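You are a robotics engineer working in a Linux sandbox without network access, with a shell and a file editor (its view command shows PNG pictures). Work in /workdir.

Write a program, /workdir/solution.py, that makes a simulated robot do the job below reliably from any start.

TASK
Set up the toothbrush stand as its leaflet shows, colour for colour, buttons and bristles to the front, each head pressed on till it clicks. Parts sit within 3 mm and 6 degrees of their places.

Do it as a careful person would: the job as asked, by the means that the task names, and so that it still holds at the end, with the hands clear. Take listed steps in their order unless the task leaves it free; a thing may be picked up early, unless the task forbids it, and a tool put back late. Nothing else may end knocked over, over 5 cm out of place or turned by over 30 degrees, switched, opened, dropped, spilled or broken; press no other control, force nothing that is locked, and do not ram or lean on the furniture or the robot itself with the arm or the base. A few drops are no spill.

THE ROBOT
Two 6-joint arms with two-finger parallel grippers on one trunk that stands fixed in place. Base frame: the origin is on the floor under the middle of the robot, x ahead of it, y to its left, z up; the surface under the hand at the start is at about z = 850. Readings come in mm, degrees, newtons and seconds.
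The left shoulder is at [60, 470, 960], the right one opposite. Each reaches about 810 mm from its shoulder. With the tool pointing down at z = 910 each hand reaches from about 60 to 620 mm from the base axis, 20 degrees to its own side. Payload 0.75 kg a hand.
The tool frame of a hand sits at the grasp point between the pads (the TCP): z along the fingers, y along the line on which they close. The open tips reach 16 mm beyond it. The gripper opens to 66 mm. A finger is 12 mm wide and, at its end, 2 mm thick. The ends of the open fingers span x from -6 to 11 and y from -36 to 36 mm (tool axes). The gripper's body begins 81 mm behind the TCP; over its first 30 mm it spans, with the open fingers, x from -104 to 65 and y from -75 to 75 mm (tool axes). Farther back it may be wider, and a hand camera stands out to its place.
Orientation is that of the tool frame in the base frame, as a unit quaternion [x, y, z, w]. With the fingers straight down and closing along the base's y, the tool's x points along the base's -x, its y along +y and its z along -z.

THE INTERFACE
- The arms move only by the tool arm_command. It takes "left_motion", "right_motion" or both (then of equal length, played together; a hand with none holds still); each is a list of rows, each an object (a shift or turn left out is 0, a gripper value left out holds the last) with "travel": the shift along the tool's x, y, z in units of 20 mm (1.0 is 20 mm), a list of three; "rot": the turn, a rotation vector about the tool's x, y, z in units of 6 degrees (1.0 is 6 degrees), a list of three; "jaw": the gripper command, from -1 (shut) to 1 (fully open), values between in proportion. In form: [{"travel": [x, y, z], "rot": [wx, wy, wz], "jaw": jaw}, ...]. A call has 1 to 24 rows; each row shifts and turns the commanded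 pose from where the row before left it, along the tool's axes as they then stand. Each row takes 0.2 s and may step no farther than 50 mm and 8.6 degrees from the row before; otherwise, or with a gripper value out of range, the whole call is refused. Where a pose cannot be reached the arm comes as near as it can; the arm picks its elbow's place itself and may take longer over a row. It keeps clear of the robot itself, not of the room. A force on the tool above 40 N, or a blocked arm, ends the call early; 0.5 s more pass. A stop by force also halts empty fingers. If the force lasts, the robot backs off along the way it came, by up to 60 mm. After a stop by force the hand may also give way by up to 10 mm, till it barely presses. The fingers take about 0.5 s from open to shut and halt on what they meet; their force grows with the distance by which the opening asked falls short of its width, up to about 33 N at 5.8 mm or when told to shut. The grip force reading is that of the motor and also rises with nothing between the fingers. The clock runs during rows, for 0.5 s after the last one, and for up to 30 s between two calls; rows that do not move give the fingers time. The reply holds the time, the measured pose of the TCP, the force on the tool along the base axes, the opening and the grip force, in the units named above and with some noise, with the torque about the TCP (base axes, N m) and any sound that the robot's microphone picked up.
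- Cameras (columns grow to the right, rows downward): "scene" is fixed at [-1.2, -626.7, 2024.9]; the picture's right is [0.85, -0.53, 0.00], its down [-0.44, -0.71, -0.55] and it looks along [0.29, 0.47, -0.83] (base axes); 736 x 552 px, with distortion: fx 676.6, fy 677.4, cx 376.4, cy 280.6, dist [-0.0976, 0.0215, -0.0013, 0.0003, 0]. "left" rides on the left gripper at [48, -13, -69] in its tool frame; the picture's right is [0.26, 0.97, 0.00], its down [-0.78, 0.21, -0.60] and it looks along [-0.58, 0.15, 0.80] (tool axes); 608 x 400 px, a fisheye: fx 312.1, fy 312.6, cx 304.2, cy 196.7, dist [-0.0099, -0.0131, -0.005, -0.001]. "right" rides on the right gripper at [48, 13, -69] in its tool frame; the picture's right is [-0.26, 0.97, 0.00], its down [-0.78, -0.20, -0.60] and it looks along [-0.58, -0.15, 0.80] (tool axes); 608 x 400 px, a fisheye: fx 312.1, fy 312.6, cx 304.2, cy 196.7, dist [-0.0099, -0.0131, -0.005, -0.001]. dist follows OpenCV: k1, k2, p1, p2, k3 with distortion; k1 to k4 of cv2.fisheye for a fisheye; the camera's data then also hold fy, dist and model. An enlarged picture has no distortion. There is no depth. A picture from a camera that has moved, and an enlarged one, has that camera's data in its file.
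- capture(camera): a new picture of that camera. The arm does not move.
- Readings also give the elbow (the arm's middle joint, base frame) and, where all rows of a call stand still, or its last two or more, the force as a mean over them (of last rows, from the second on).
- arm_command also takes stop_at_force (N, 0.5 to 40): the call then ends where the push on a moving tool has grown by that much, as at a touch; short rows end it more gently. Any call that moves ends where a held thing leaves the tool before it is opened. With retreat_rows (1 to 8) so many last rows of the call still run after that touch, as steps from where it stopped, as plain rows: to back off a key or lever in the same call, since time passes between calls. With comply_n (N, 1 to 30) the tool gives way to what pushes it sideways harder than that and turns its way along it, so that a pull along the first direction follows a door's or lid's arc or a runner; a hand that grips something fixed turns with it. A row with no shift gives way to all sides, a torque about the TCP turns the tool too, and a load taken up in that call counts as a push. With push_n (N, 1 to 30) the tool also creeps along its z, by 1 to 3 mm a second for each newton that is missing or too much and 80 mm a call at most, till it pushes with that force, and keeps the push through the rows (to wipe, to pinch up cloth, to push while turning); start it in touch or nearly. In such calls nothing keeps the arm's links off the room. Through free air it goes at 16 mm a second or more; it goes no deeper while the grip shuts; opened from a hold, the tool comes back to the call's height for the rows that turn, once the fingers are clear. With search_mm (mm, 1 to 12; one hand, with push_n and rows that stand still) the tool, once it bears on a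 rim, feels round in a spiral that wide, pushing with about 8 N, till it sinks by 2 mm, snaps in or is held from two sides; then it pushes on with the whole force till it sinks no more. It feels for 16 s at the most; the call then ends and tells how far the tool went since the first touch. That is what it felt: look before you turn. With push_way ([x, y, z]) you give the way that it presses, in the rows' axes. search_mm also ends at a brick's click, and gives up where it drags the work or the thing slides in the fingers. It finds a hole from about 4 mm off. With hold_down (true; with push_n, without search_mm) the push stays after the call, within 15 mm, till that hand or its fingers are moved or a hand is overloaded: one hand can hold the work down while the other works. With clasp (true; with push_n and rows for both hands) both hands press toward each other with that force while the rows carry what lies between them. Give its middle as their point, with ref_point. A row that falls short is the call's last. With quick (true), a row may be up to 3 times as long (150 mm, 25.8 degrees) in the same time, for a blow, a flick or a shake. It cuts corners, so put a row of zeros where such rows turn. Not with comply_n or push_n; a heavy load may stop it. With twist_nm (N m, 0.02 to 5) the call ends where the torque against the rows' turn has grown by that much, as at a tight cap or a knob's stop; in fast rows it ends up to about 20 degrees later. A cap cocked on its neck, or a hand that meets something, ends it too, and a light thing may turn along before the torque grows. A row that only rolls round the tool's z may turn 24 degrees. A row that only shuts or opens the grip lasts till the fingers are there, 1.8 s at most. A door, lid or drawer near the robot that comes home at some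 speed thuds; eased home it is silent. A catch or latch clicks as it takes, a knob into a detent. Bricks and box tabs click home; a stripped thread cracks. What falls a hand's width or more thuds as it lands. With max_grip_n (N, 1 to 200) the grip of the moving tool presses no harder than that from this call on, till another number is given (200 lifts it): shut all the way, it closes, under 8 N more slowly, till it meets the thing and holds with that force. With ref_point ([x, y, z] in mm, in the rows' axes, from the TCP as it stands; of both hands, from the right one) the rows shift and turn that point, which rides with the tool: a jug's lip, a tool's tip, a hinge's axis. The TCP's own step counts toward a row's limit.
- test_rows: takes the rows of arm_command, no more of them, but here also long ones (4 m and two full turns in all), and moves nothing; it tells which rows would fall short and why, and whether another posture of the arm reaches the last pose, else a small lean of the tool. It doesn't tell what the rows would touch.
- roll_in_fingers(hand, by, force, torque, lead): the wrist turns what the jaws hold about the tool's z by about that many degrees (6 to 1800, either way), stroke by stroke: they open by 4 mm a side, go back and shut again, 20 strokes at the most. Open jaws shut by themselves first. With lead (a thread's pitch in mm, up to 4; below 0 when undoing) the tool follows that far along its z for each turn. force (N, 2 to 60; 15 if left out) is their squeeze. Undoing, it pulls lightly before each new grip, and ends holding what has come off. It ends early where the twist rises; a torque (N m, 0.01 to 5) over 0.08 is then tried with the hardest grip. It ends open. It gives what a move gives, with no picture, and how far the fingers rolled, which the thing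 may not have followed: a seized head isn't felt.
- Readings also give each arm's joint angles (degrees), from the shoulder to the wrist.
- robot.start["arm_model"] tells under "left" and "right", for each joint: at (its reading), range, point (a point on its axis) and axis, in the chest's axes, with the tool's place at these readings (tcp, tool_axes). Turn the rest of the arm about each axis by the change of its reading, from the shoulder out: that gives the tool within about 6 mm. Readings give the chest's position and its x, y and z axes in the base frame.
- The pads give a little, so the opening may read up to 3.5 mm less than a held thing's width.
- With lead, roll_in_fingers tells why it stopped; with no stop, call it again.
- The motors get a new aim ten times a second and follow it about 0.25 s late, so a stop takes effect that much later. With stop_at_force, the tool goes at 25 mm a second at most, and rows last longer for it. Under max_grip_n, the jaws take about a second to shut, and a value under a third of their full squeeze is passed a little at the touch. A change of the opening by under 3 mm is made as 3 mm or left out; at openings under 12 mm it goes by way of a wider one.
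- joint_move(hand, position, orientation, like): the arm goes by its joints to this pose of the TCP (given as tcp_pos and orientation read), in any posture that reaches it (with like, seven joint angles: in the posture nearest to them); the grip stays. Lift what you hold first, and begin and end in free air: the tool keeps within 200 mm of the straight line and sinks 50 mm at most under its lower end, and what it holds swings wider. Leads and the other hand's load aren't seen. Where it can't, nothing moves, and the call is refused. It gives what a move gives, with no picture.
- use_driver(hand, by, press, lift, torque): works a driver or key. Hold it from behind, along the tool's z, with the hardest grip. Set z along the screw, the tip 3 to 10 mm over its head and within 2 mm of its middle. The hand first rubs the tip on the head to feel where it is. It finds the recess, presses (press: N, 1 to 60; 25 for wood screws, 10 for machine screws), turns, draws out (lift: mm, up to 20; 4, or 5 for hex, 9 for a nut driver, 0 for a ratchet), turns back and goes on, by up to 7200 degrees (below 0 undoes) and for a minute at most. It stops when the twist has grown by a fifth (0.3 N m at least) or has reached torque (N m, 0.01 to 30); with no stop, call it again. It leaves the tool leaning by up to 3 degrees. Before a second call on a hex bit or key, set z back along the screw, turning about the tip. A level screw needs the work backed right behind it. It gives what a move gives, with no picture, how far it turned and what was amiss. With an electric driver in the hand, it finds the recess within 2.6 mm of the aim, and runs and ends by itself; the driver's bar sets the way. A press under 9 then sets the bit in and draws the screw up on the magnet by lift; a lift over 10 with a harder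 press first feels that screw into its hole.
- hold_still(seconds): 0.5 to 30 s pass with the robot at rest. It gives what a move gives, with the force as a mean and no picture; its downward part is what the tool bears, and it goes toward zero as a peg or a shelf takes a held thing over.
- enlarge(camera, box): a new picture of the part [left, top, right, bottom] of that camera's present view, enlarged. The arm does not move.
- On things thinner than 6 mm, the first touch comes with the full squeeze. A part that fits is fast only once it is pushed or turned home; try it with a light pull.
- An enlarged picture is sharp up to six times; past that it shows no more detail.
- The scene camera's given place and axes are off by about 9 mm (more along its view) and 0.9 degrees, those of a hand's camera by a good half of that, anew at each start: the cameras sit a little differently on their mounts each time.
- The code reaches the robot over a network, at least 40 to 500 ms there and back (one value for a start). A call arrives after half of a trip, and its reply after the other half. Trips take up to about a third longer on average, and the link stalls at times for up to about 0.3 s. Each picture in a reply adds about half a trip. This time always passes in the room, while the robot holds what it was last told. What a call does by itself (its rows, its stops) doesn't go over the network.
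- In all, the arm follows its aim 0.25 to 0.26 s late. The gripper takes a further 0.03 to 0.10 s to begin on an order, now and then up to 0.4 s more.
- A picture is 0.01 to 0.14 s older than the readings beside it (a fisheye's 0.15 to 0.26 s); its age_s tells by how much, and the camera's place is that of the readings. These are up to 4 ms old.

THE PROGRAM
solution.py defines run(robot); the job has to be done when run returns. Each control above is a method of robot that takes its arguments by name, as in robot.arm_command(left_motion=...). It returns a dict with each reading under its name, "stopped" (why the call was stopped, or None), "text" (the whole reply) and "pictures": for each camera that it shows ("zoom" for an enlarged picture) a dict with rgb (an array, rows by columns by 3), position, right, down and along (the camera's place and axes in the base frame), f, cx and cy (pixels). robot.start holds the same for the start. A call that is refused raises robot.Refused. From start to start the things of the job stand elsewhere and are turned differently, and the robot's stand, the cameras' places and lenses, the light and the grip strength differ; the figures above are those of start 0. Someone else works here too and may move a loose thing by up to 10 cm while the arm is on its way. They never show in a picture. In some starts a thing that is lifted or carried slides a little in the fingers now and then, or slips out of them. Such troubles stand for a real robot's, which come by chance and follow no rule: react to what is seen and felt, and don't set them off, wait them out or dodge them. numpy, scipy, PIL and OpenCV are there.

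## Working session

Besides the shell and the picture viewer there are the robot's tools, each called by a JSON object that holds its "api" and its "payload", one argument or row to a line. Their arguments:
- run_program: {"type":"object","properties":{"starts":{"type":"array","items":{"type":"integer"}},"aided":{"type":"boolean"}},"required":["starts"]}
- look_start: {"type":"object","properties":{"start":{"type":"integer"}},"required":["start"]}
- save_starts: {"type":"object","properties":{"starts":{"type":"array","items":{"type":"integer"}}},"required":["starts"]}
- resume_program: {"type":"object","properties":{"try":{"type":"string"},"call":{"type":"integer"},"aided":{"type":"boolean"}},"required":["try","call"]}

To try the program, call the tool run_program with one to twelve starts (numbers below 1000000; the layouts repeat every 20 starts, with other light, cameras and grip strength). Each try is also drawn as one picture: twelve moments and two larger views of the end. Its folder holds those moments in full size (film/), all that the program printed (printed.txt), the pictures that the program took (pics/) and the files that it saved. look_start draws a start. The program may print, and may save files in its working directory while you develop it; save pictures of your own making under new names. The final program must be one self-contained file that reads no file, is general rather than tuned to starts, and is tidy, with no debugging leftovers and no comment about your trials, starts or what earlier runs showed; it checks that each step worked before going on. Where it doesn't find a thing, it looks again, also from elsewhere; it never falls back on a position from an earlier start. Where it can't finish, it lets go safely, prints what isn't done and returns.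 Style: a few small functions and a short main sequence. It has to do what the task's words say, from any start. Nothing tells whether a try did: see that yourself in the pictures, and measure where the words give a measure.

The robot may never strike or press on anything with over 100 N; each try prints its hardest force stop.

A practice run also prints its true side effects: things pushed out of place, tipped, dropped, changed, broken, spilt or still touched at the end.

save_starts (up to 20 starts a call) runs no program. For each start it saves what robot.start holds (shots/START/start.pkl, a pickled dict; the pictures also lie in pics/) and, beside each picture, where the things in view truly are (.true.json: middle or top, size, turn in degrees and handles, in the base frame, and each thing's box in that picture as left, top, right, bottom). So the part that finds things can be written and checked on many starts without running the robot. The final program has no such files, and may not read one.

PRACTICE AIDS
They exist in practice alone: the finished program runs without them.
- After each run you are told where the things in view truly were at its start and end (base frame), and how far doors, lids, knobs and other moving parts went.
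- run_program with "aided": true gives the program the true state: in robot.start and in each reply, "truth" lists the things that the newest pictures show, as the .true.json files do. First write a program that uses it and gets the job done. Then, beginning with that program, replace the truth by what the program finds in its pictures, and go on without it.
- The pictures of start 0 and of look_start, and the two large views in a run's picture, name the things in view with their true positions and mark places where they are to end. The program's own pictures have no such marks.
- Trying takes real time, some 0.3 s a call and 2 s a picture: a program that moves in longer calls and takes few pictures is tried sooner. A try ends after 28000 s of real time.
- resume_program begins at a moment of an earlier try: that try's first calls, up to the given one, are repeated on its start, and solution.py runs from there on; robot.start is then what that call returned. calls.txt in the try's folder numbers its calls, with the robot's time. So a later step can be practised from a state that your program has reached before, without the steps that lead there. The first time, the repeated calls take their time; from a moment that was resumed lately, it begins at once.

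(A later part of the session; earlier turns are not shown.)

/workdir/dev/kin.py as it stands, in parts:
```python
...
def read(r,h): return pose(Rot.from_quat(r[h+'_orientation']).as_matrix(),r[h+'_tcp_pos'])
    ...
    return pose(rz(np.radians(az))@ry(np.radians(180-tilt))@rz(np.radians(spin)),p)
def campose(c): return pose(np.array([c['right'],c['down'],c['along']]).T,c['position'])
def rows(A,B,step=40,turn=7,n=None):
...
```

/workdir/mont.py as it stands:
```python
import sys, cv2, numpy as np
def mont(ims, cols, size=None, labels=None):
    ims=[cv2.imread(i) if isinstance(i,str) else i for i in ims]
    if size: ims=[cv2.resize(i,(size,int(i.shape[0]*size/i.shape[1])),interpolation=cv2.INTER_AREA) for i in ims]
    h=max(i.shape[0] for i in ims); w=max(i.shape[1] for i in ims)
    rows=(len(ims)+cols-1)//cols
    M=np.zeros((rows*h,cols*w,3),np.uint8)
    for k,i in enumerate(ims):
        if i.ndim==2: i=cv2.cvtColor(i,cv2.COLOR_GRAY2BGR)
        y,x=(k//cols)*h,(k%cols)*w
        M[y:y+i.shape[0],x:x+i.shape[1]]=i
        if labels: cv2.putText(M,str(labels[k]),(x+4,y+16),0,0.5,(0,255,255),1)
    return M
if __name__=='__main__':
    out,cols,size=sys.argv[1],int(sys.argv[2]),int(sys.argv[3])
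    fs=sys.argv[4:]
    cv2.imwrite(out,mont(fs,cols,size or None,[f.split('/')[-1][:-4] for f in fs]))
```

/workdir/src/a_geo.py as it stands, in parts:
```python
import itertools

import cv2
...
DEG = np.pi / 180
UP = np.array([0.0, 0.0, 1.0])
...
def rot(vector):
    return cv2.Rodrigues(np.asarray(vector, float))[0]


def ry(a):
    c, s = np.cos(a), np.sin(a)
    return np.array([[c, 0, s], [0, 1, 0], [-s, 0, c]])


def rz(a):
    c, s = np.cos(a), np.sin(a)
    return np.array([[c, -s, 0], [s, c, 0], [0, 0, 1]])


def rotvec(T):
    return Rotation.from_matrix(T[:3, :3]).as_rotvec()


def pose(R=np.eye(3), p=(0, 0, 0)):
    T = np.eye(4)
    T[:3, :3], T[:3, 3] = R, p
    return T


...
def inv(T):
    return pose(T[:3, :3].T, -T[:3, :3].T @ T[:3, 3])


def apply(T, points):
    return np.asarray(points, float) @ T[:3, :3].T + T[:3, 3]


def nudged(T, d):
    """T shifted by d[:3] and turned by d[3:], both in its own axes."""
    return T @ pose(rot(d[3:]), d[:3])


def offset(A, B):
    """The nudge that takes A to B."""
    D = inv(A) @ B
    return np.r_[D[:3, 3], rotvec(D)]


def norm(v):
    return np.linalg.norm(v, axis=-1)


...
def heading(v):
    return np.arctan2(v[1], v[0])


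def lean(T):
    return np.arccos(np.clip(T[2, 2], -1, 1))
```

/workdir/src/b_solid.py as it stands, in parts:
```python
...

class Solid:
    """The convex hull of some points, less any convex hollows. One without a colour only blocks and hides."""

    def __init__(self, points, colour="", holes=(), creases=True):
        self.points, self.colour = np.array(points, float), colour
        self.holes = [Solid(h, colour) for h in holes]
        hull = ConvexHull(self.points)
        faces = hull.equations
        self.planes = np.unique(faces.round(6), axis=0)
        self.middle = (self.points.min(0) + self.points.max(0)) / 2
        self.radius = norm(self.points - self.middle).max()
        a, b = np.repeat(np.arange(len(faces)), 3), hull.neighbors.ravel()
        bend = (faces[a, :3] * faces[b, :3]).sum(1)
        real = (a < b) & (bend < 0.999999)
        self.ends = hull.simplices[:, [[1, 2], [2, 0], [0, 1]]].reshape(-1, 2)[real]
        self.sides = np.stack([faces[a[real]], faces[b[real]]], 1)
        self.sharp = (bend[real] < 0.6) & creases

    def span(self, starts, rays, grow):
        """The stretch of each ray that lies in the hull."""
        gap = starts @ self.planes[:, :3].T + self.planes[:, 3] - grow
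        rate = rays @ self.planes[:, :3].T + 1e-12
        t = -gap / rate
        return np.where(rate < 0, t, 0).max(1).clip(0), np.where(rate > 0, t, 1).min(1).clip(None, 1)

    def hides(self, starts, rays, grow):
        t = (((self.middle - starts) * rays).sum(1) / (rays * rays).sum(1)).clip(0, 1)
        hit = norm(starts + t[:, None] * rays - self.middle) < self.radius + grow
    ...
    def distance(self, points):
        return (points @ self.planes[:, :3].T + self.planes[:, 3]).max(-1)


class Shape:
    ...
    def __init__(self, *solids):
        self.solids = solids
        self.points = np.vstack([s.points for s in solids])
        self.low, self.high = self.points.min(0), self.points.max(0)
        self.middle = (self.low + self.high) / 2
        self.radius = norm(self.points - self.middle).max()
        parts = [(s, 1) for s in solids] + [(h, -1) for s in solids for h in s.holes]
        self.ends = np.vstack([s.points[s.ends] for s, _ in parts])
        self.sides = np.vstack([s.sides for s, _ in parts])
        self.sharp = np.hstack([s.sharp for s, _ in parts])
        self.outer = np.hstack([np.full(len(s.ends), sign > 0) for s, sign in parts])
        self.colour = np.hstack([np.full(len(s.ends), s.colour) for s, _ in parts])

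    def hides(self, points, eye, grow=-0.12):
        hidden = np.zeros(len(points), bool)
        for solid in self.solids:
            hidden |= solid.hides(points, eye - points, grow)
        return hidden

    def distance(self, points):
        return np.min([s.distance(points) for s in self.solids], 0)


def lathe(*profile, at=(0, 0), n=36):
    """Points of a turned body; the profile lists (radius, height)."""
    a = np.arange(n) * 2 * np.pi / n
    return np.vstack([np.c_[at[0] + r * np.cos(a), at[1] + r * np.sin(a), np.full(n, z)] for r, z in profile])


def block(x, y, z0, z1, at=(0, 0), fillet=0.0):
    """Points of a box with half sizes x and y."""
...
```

View /workdir/tmp/m1.png

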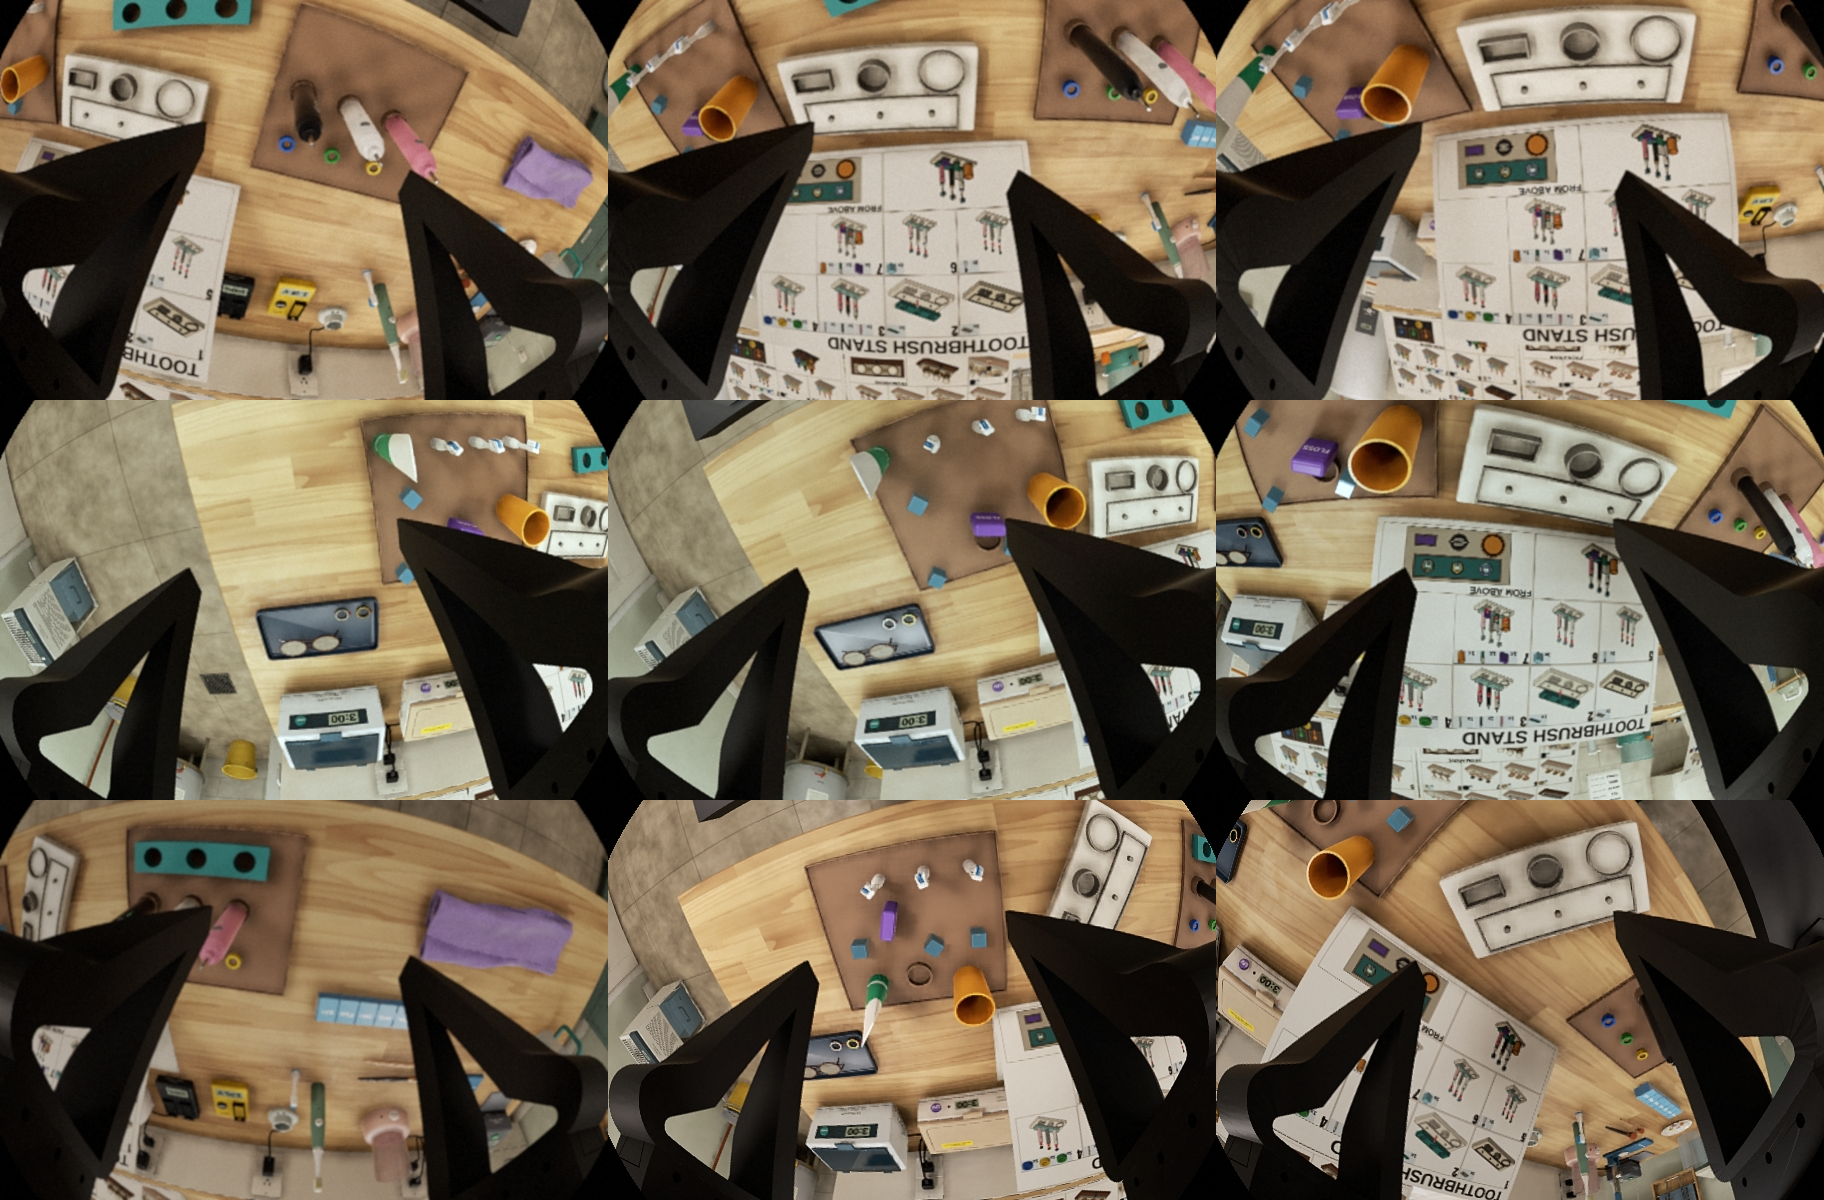

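```bash
cd /workdir && ls runs/006_start15/pics/*.png | wc -l && python3 mont.py tmp/m1.png 6 300 $(ls runs/006_start15/pics/*zoom*.png | head -18)
```

```text
19
```

View /workdir/tmp/m1.png

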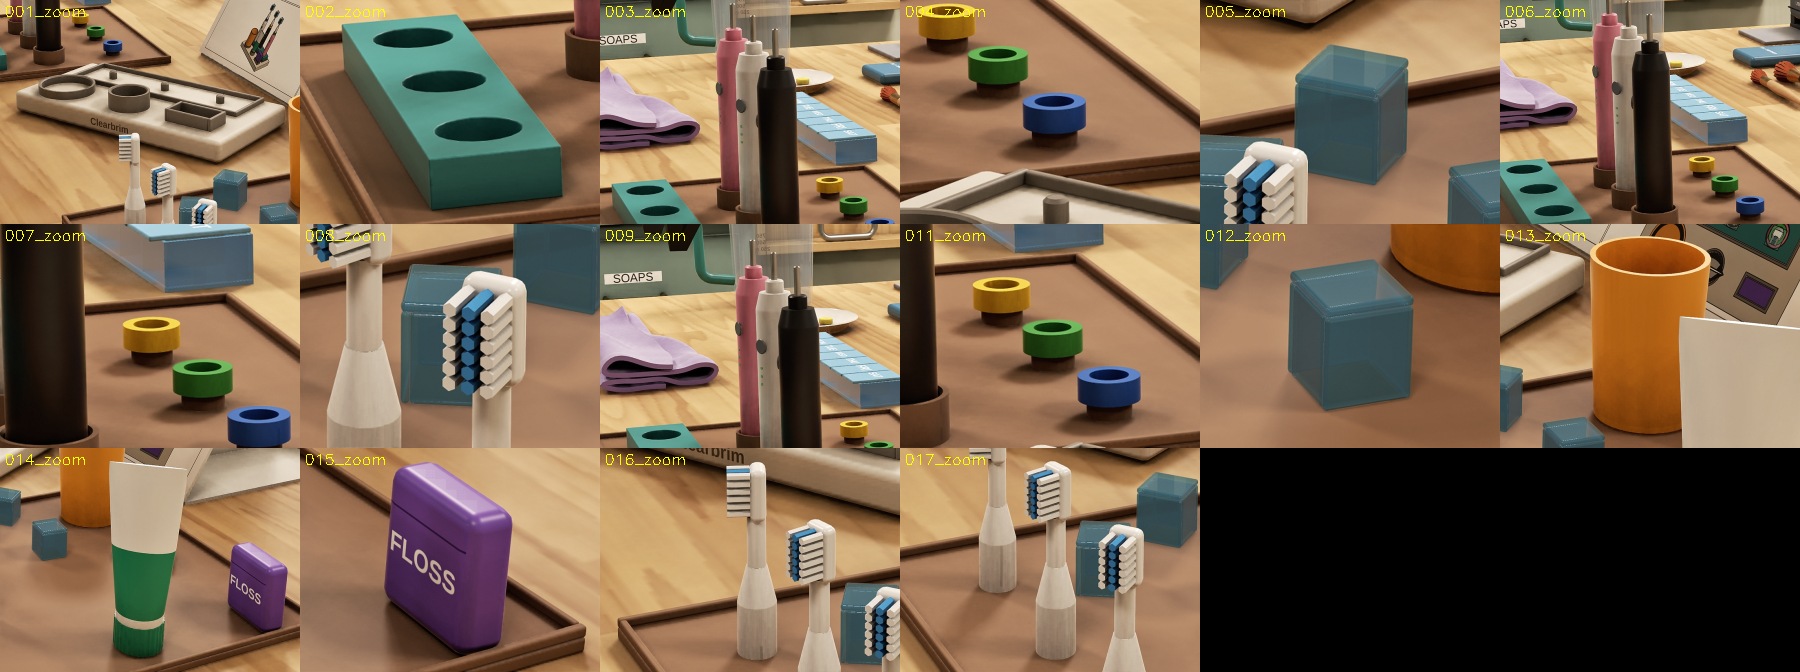

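```bash
cd /workdir && python3 - <<'E'
import re
s=open('src/a_geo.py').read()
s=s.replace('''def norm(v):''','''def adjoint(T):
    """The matrix that restates a nudge of the frame T in the axes that T is given in."""
    R = T[:3, :3]
    return np.block([[R, np.cross(T[:3, 3], R.T).T], [np.zeros((3, 3)), R]])


def root(cov):
    values, vectors = np.linalg.eigh(cov)
    return vectors * np.sqrt(values.clip(1e-14))


def norm(v):''')
open('src/a_geo.py','w').write(s)

s=open('src/b_solid.py').read()
s=s.replace('''class Solid:''','''TONES = {  # log brightness, red against green, blue against yellow
    "teal": (4.95, -0.49, 0.2), "white": (5.35, 0.04, -0.09), "cream": (5.3, 0.05, -0.12), "grey": (4.95, 0.08, -0.15),
    "steel": (4.9, 0.1, -0.18), "black": (4.0, 0.08, -0.11), "yellow": (5.2, 0.13, -0.76), "pink": (5.15, 0.34, -0.12),
    "green": (4.85, -0.4, -0.3), "blue": (4.69, -0.26, 0.49), "slate": (4.9, -0.25, 0.18), "orange": (5.0, 0.35, -0.9),
    "mint": (4.7, -0.6, 0.0), "purple": (4.8, 0.3, 0.3), "button": (4.7, 0.04, -0.06), "bristle": (4.9, -0.28, 0.3)}


class Solid:''')
s=s.replace('''        self.sharp = (bend[real] < 0.6) & creases
''','''        self.sharp = (bend[real] < 0.6) & creases
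        self.facets, self.normals = self.points[hull.simplices], faces[:, :3]

    def skin(self, count):
        """Points spread over the surface, with their normals."""
        a, b, c = self.facets.transpose(1, 0, 2)
        area = np.cumsum(norm(np.cross(b - a, c - a)))
        i = np.searchsorted(area, (np.arange(count) + 0.5) / count * area[-1])
        mix = np.random.default_rng(0).dirichlet((1, 1, 1), count)
        return np.einsum("nk,nkj->nj", mix, self.facets[i]), self.normals[i]
''')
s=s.replace('''        return (points @ self.planes[:, :3].T + self.planes[:, 3]).max(-1)
''','''        gap = (points @ self.planes[:, :3].T + self.planes[:, 3]).max(-1)
        for hole in self.holes:
            gap = np.maximum(gap, 0.01 - hole.distance(points))
        return gap
''')
s=s.replace('''    def hides(self, points, eye, grow=-0.12):''','''    @functools.cached_property
    def paint(self):
        """Points on the open surface, with their normals and tones."""
        parts = []
        for solid in self.solids:
            points, normals = solid.skin(200)
            free = np.flatnonzero(self.distance(points) > -0.005)
            free = free[solid.distance(points[free]) < 0.005]
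            free = free[np.linspace(0, len(free) - 1, 40 if solid is self.solids[0] else 10).astype(int)]
            parts.append((points[free], normals[free], np.tile(TONES[solid.colour], (len(free), 1))))
        return [np.vstack(p) for p in zip(*parts)]

    def hides(self, points, eye, grow=-0.12):''')
open('src/b_solid.py','w').write(s)
s=open('src/a_geo.py').read().replace('import itertools\n','import functools\nimport itertools\n'); open('src/a_geo.py','w').write(s)
E
cat > src/d_see.py <<'E'
from c_parts import *  # DEV

# ---------------------------------------------------------------- pictures

def likeness(tones, wanted):
    return 1 / (1 + ((((tones - wanted) / (0.3, 0.09, 0.09)) ** 2).sum(-1) / 6) ** 2)


class Picture:
    """A picture with its lens, and the edges in it."""

    def __init__(self, data):
        self.rgb = data["rgb"]
        self.place = pose(np.array([data["right"], data["down"], data["along"]]).T, data["position"])
        self.place[:3, :3] = rot(rotvec(self.place))
        self.fisheye, self.dist = data.get("model") == "fisheye", data.get("dist")
        self.focal = np.array([data["f"], data.get("fy", data["f"])])
        self.centre = np.array([data["cx"], data["cy"]])
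        self.size = np.array(self.rgb.shape[1::-1])
        level = np.log(self.rgb.astype(np.float32) + 30)
        self.tones = level @ np.float32([[0.3, 0.9, -0.45], [0.5, -0.9, -0.45], [0.2, 0, 0.9]])
        self.smooth = cv2.GaussianBlur(self.tones, (0, 0), 0.7)
        self.cache = {}

    def project(self, points):
        """Pixels of points given in the camera's axes."""
        xy, z = points[..., :2], points[..., 2:]
        if not self.fisheye:
            return self.centre + self.focal * xy / np.maximum(z, 1e-3)
        r = norm(xy)[..., None] + 1e-9
        t = np.arctan2(r, z)
        return self.centre + self.focal * xy / r * t * np.polyval([*self.dist[::-1], 1], np.minimum(t, 1.2) ** 2)

    def holds(self, pixels, margin=3):
        inside = ((pixels > margin) & (pixels < self.size - 1 - margin)).all(-1)
        if self.fisheye:
            inside &= norm((pixels - self.centre) / self.focal) < 0.97
        return inside

    def match(self, pixels, tones):
        """How much the pixels look like the tones."""
        u, v = np.moveaxis((pixels + 0.5).clip(0, self.size - 1).astype(int), -1, 0)
        return likeness(self.smooth[v, u], tones)

    def edge_maps(self, level):
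        """Edge strength across each of eight directions, spread over 2 ** level pixels."""
        if level not in self.cache:
            step = 2 ** max(level - 1, 0)
            tones = self.tones if level < 2 else cv2.GaussianBlur(self.tones, (0, 0), step / 3)[::step, ::step]
            gx, gy = (cv2.Sobel(tones, -1, i, 1 - i, scale=1 / 8) for i in (1, 0))
            xx, xy, yy = (cv2.transform(a * b, np.ones((1, 3))) for a, b in ((gx, gx), (gx, gy), (gy, gy)))
            maps = []
            for a in np.arange(8) * np.pi / 8:
                c, s = np.float32([np.cos(a), np.sin(a)])
                across = c * c * xx + 2 * c * s * xy + s * s * yy
                strength = across / (xx + yy + 0.03 ** 2) * (across / (xx + yy + 1e-9)) ** 2
                if level:
                    strength = cv2.dilate(strength, np.ones((3, 3), np.uint8))
                maps.append(cv2.GaussianBlur(strength, (0, 0), 1.0 if level else 0.7))
            self.cache[level] = np.array(maps), step
        return self.cache[level]

    def profiles(self, pixels, normals, reach):
        """The tones along each normal, in half-pixel steps."""
        steps = np.arange(-2 * reach, 2 * reach + 1) / 2
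        tones = 0
        for side in (-1.5, 0, 1.5):
            at = (pixels + side * normals[:, ::-1] * (1, -1))[:, None] + steps[:, None] * normals[:, None]
            tones = tones + cv2.remap(self.tones, at.astype(np.float32), None, cv2.INTER_CUBIC,
                                      borderMode=cv2.BORDER_REPLICATE) / 3
        return steps, tones


class Outline:
    """Points on the edges of a shape that a picture should show, with the shape at T in the camera's axes."""

    def __init__(self, shape, T, picture, screens=(), count=500):
        eye = inv(T)[:3, 3]
        facing = shape.sides[..., :3] @ eye + shape.sides[..., 3] > 0
        rim = (facing[:, 0] != facing[:, 1]) & shape.outer
        edges = np.flatnonzero((rim | shape.sharp & (facing[:, 0] | ~shape.outer)) & shape.painted)
        a, b = shape.ends[edges, 0], shape.ends[edges, 1]
        pieces = np.ceil(norm(b - a) / 8).astype(int)
        part = np.arange(pieces.sum()) - np.repeat(np.cumsum(pieces) - pieces, pieces)
        edges, way = np.repeat(edges, pieces), np.repeat((b - a) / pieces[:, None], pieces, 0)
        a = np.repeat(a, pieces, 0) + way * part[:, None]
        ua, ub = picture.project(apply(T, a)), picture.project(apply(T, a + way))
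        length = norm(ub - ua) * (picture.holds(ua, -20) & picture.holds(ub, -20) | picture.holds((ua + ub) / 2))
        run = np.cumsum(length)
        self.spacing = max(run[-1] / count, 1.5)
        at = np.arange(self.spacing / 2, run[-1], self.spacing)
        i = np.searchsorted(run, at)
        points = a[i] + way[i] * (1 - (run[i] - at) / length[i])[:, None]
        seen = picture.holds(picture.project(apply(T, points))) & ~shape.hides(points, eye)
        for other, S, grow in screens:
            if seen.any():
                seen[seen] = ~other.hides(apply(inv(S) @ T, points[seen]), inv(S)[:3, 3], grow)
        self.picture, self.points, self.edge = picture, points[seen], edges[i[seen]]
        self.way = way[i[seen]] / norm(way[i[seen]])[:, None]
        self.out = shape.sides[self.edge, :, :3].sum(1)
        self.rim, self.tones = rim[self.edge], shape.tones[self.edge]
        self.place(T)

    def place(self, T):
        """Pixels, outward normals and how the pixels move with a nudge of the shape."""
        near = self.picture.project(apply(T, self.points[:, None] + 0.01 * np.eye(4, 3, -1)))
        self.pixels, slope = near[:, 0], (near[:, 1:] - near[:, :1]).transpose(0, 2, 1) / 0.01
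        self.motion = np.concatenate([slope, np.cross(self.points[:, None], slope)], 2)
        along, out = (np.einsum("nij,nj->ni", slope, v) for v in (self.way, self.out))
        normals = along[:, ::-1] * (1, -1) / (norm(along)[:, None] + 1e-9)
        self.normals = normals * np.where((normals * out).sum(1) < 0, -1, 1)[:, None]
        self.rate = np.einsum("ni,nij->nj", self.normals, self.motion)

    def scores(self, nudges, level):
        """How well the outline lies on edges, with its own colours inside, after each nudge."""
        maps, step = self.picture.edge_maps(level)
        some = slice(None, None, len(self.points) // 100 + 1)
        at = self.pixels[some] + np.tensordot(nudges, self.motion[some], (1, 2))
        u, v = np.moveaxis((at / step + 0.5).clip(0, np.array(maps.shape[:0:-1]) - 1).astype(int), -1, 0)
        way = np.round(heading(self.normals[some].T) * 8 / np.pi).astype(int) % 8
        inner = at[:, ::3] - (2 + step / 2) * self.normals[some][::3]
        return maps[way, v, u].mean(1) + 0.3 * self.picture.match(inner, self.tones[some][::3]).mean(1)

    def misses(self, sigma):
        """Distance along each normal to the likeliest edge, the trust in it and the colour's match inside it."""
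        steps, tones = self.picture.profiles(self.pixels, self.normals, int(np.ceil(2.5 * sigma)) + 2)
        strength = norm(tones[:, 2:] - tones[:, :-2])
        left, mid, right, steps = strength[:, 2:-4], strength[:, 3:-3], strength[:, 4:-2], steps[4:-4]
        match = likeness(tones[:, :-8], self.tones[:, None])
        worth = (mid >= left) * (mid > right) * mid / (mid + 0.06) * np.exp(-0.5 * (steps / sigma) ** 2)
        worth *= np.where(self.rim[:, None], 0.4 + 0.6 * match, 1)
        n, k = np.arange(len(mid)), worth.argmax(1)
        left, mid, right = left[n, k], mid[n, k], right[n, k]
        miss = steps[k] + 0.25 * ((left - right) / (left - 2 * mid + right - 1e-9)).clip(-1, 1)
        return miss, (worth[n, k] > 0) * mid ** 4 / (mid ** 4 + 0.05 ** 4), match[n, k]


def search(shape, T, L, picture, screens):
    """Coarse to fine search for the nudge L z that lays the outline best on the picture's edges."""
    z, spread, rng = np.zeros(6), np.eye(6) * 1.4, np.random.default_rng(0)
    for _ in range(6):
        outline = Outline(shape, nudged(T, L @ z), picture, screens, 250)
        if len(outline.points) < 15:
            break
        reach = np.sqrt(((outline.motion @ L @ spread) ** 2).sum((1, 2)).mean())
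        if reach < 1.5:
            break
        level = int(np.clip(np.log2(reach / 2.5) + 0.5, 0, 4))
        steps = np.vstack([np.zeros(6), rng.standard_normal((800, 6)) @ spread.T])
        merit = outline.scores(steps @ L.T, level) - 0.002 * ((z + steps) ** 2).sum(1)
        best = steps[np.argsort(-merit)[:12]]
        z = z + best[0]
        spread = root(0.5 * (best - best[0]).T @ (best - best[0]) / 11 + 0.08 * spread @ spread.T)
    return z


class Fit:
    """The pose of a shape near T that best explains a picture; T is doubtful by the covariance cov."""

    def __init__(self, shape, T, cov, picture, screens):
        self.L = L = root(cov)
        self.T, self.length, self.edges, self.colour = T, 0, 0, 0
        z = search(shape, T, L, picture, screens)
        scale = picture.focal[0] / norm(apply(T, shape.middle))
        for n, sigma in enumerate((2.5, 1.8, 1.3, 1.0, 1.0)):
            if n in (0, 3):
                outline = Outline(shape, nudged(T, L @ z), picture, screens)
                if len(outline.points) < 15:
                    return
            outline.place(nudged(T, L @ z))
            miss, trust, match = outline.misses(sigma)
            A, step = outline.rate @ L, np.zeros(6)
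            unit = min(outline.spacing / 20, 40 / len(miss)) / (0.35 ** 2 + (0.1 * scale) ** 2)
            for _ in range(3):
                weight = unit * trust / (1 + ((miss - A @ step) / (0.7 * sigma + 0.05 * scale)) ** 2) ** 2
                self.information = A.T @ (weight[:, None] * A)
                step = np.linalg.solve(self.information + np.eye(6), A.T @ (weight * miss) - z)
            z = z + step
        self.z, self.T, self.length = z, nudged(T, L @ z), len(miss) * outline.spacing
        self.edges = (trust * (np.abs(miss - A @ step) < 0.8 + 0.1 * scale)).mean()
        self.colour = match[outline.rim].sum() / max(outline.rim.sum(), 1)

    @property
    def quality(self):
        return self.edges * min(1, self.colour / 0.6)


def paint_scores(shape, poses, picture):
    """How well the shape's colours, and others around it, show at each of the poses (in the camera's axes)."""
    points, normals, tones = shape.paint
    turns = poses[:, :3, :3].transpose(0, 2, 1)
    points = points @ turns + poses[:, None, :3, 3]
    facing = (-((normals @ turns) * points).sum(2) / norm(points)).clip(0, 0.5)
    pixels = picture.project(points)
    inside = (facing * (picture.match(pixels, tones) * picture.holds(pixels) - 0.3)).mean(1) / 0.14
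    ways = lathe((1, 0), n=10)[:, :2]
    margin = 2 + 3 * picture.focal[0] / norm(poses[:, :3, 3])
    halo = np.take_along_axis(pixels, (pixels @ ways.T).argmax(1)[..., None], 1) + margin[:, None, None] * ways
    halo = np.concatenate([halo, (halo + np.roll(halo, 1, 1)) / 2], 1)
    return inside - picture.match(halo, tones[0]).mean(1)


def sightings(shape, rests, spots, picture, camera, count):
    """The likeliest poses by colour, of all that are one of the rests shifted to one of the spots."""
    body, found = shape.solids[0], []
    probe = body.middle + lathe((0.37 * np.ptp(body.points, axis=0)[:2].min(), 0), n=5)
    for rest in rests:
        pixels = picture.project(apply(inv(camera), spots[:, None] + apply(rest, probe)))
        match = (picture.match(pixels, TONES[body.colour]) * picture.holds(pixels)).mean(1)
        keep = np.flatnonzero(match > 0.45)
        poses = np.tile(rest, (len(keep), 1, 1))
        poses[:, :3, 3] += spots[keep]
        poses = poses[::len(poses) // 1500 + 1]
        found += zip(paint_scores(shape, inv(camera) @ poses, picture), poses)
    best = []
    for score, T in sorted(found, key=lambda f: -f[0]):
        if score < 0.15 or len(best) == count:
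            break
        if all(norm(apply(T, shape.middle) - apply(other, shape.middle)) > 20 for other in best):
            best.append(T)
    return best
E
python3 - <<'E'
s=open('/workdir/src/b_solid.py').read()
s=s.replace('''        self.colour = np.hstack([np.full(len(s.ends), s.colour) for s, _ in parts])
''','''        self.painted = np.hstack([np.full(len(s.ends), s.colour != "") for s, _ in parts])
        self.tones = np.vstack([np.tile(TONES.get(s.colour, (0, 0, 0)), (len(s.ends), 1)) for s, _ in parts])
''')
open('/workdir/src/b_solid.py','w').write(s)
E
cat > src/e_arm.py <<'E'
from d_see import *  # DEV

# ---------------------------------------------------------------- the arms

UPPER, CROOK, FOREARM, HAND = np.hypot(300, 59.55), np.arctan2(59.55, 300), 300.0, 199.8
LOWEST, HIGHEST = np.array([[-170, -95, 24, -165, 10, -170], [170, 64, 165, 165, 120, 170]]) * DEG
FRICTION = np.array([0.3, 0.62, 0.38, 0.1, 0.05, 0.35]) * DEG  # how far each joint trails its aim
STIFFNESS = np.array([130, 270, 230, 45, 70, 10]) * 1000.0  # N mm per radian
WEIGHTS = np.array([12.5, 9.2, 6.0])  # N, as borne at the elbow, the wrist and the middle of the hand


def aimed(p, azimuth, tilt):
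    """The tool at p with level jaws, leaning from straight down towards the azimuth."""
    return pose(rz(azimuth) @ ry(np.pi - tilt), p)


def linkage(shoulder, q):
    """The tool's pose, and a point on each joint's axis with that axis."""
    waist = rz(q[0])
    elbow = shoulder + waist @ ry(q[1] + CROOK)[:, 2] * UPPER
    fore = waist @ ry(q[1] + q[2])
    wrist, rolled = elbow + fore[:, 2] * FOREARM, fore @ rz(q[3])
    R = rolled @ ry(q[4]) @ rz(q[5])
    axes = np.array([UP, waist[:, 1], waist[:, 1], fore[:, 2], rolled[:, 1], R[:, 2]])
    return pose(R, wrist + R[:, 2] * HAND), np.array([shoulder, shoulder, elbow, wrist, wrist, wrist]), axes


def angles(shoulder, T, flip=1):
    """The joint angles for a pose of the tool; beyond reach the elbow comes out straight."""
    wrist = T[:3, 3] - HAND * T[:3, 2] - shoulder
    d, slope = norm(wrist), np.arctan2(norm(wrist[:2]), wrist[2])
    a, b = (np.arccos(np.clip((u * u + d * d - v * v) / (2 * u * d), -1, 1)) for u, v in ((UPPER, FOREARM), (FOREARM, UPPER)))
    M = (rz(heading(wrist)) @ ry(slope + b)).T @ T[:3, :3]
    return np.array([heading(wrist), slope - a - CROOK, a + b + CROOK, np.arctan2(flip * M[1, 2], flip * M[0, 2]),
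                     flip * lean(M), np.arctan2(flip * M[2, 1], -flip * M[2, 0])])


class Motors:
    """One arm as its motors know it: what they read, and what they must be told to get somewhere."""

    def __init__(self, robot, hand):
        self.robot, self.hand, self.side = robot, hand, 1 if hand == "left" else -1
        self.shoulder = np.array([60.0, 470.0 * self.side, 960.0])
        self.bias, self.way = np.zeros(6), np.zeros(6)
        self.note(robot.start)
        self.aim = self.q - self.sag(self.q)

    def note(self, reply):
        reading = {key[len(self.hand) + 1:]: value for key, value in reply.items() if key.startswith(self.hand + "_")}
        self.read = pose(Rotation.from_quat(reading["orientation"]).as_matrix(), reading["tcp_pos"])
        self.q = angles(self.shoulder, self.read, np.copysign(1, reading["joint angles"][5]))
        self.width, self.force = reading["gripper_width"], np.array(reading["force"])

    def place(self, q):
        return linkage(self.shoulder, q)[0]

    def sag(self, q):
        T, points, axes = linkage(self.shoulder, q)
        arms = np.array([points[2] - points[1], points[3] - points[2], 100 * T[:3, 2]]) * WEIGHTS[:, None]
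        moments = np.cross(np.cumsum(arms[::-1], 0)[::-1], -UP)
        return (moments[[0, 0, 1, 2, 2, 2]] * axes).sum(1) / STIFFNESS

    def give(self, q, force, point):
        """How far the aim has to lie beyond q for the tool to push with a force at a point."""
        _, points, axes = linkage(self.shoulder, q)
        return np.cross(axes, point - points) @ force / STIFFNESS

    def aims(self, path, extra=0.0):
        """Aims that make the joints pass along a path against their sag and friction."""
        aims, last = [], self.q
        for q in path:
            self.way = np.clip((q - last) / (0.08 * DEG), -1, 1)
            aims.append(q - self.sag(q) + self.bias + self.way * FRICTION + extra)
            last = q
        return aims

    def rows(self, aims):
        """The rows of arm_command that lead through the aims."""
        rows = []
        for aim in aims:
            A, B = self.place(self.aim), self.place(aim)
            step = offset(A, B)
            n = int(max(norm(step[:3]) / 48, norm(step[3:]) / (8.4 * DEG))) + 1
            for k in range(n):
                travel = rot(step[3:] * k / n).T @ step[:3] / n
                rows.append({"travel": (travel / 20).tolist(), "rot": (step[3:] / n / (6 * DEG)).tolist()})
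            self.aim = aim
        return rows

    def learn(self, goal):
        """Take in how far the joints that moved freely came to rest from the goal."""
        self.bias += np.where(np.abs(self.way) > 0.99, 0.4, 0.2) * (goal - self.q).clip(-0.6 * DEG, 0.6 * DEG)
E
```

```text
(no output)
```

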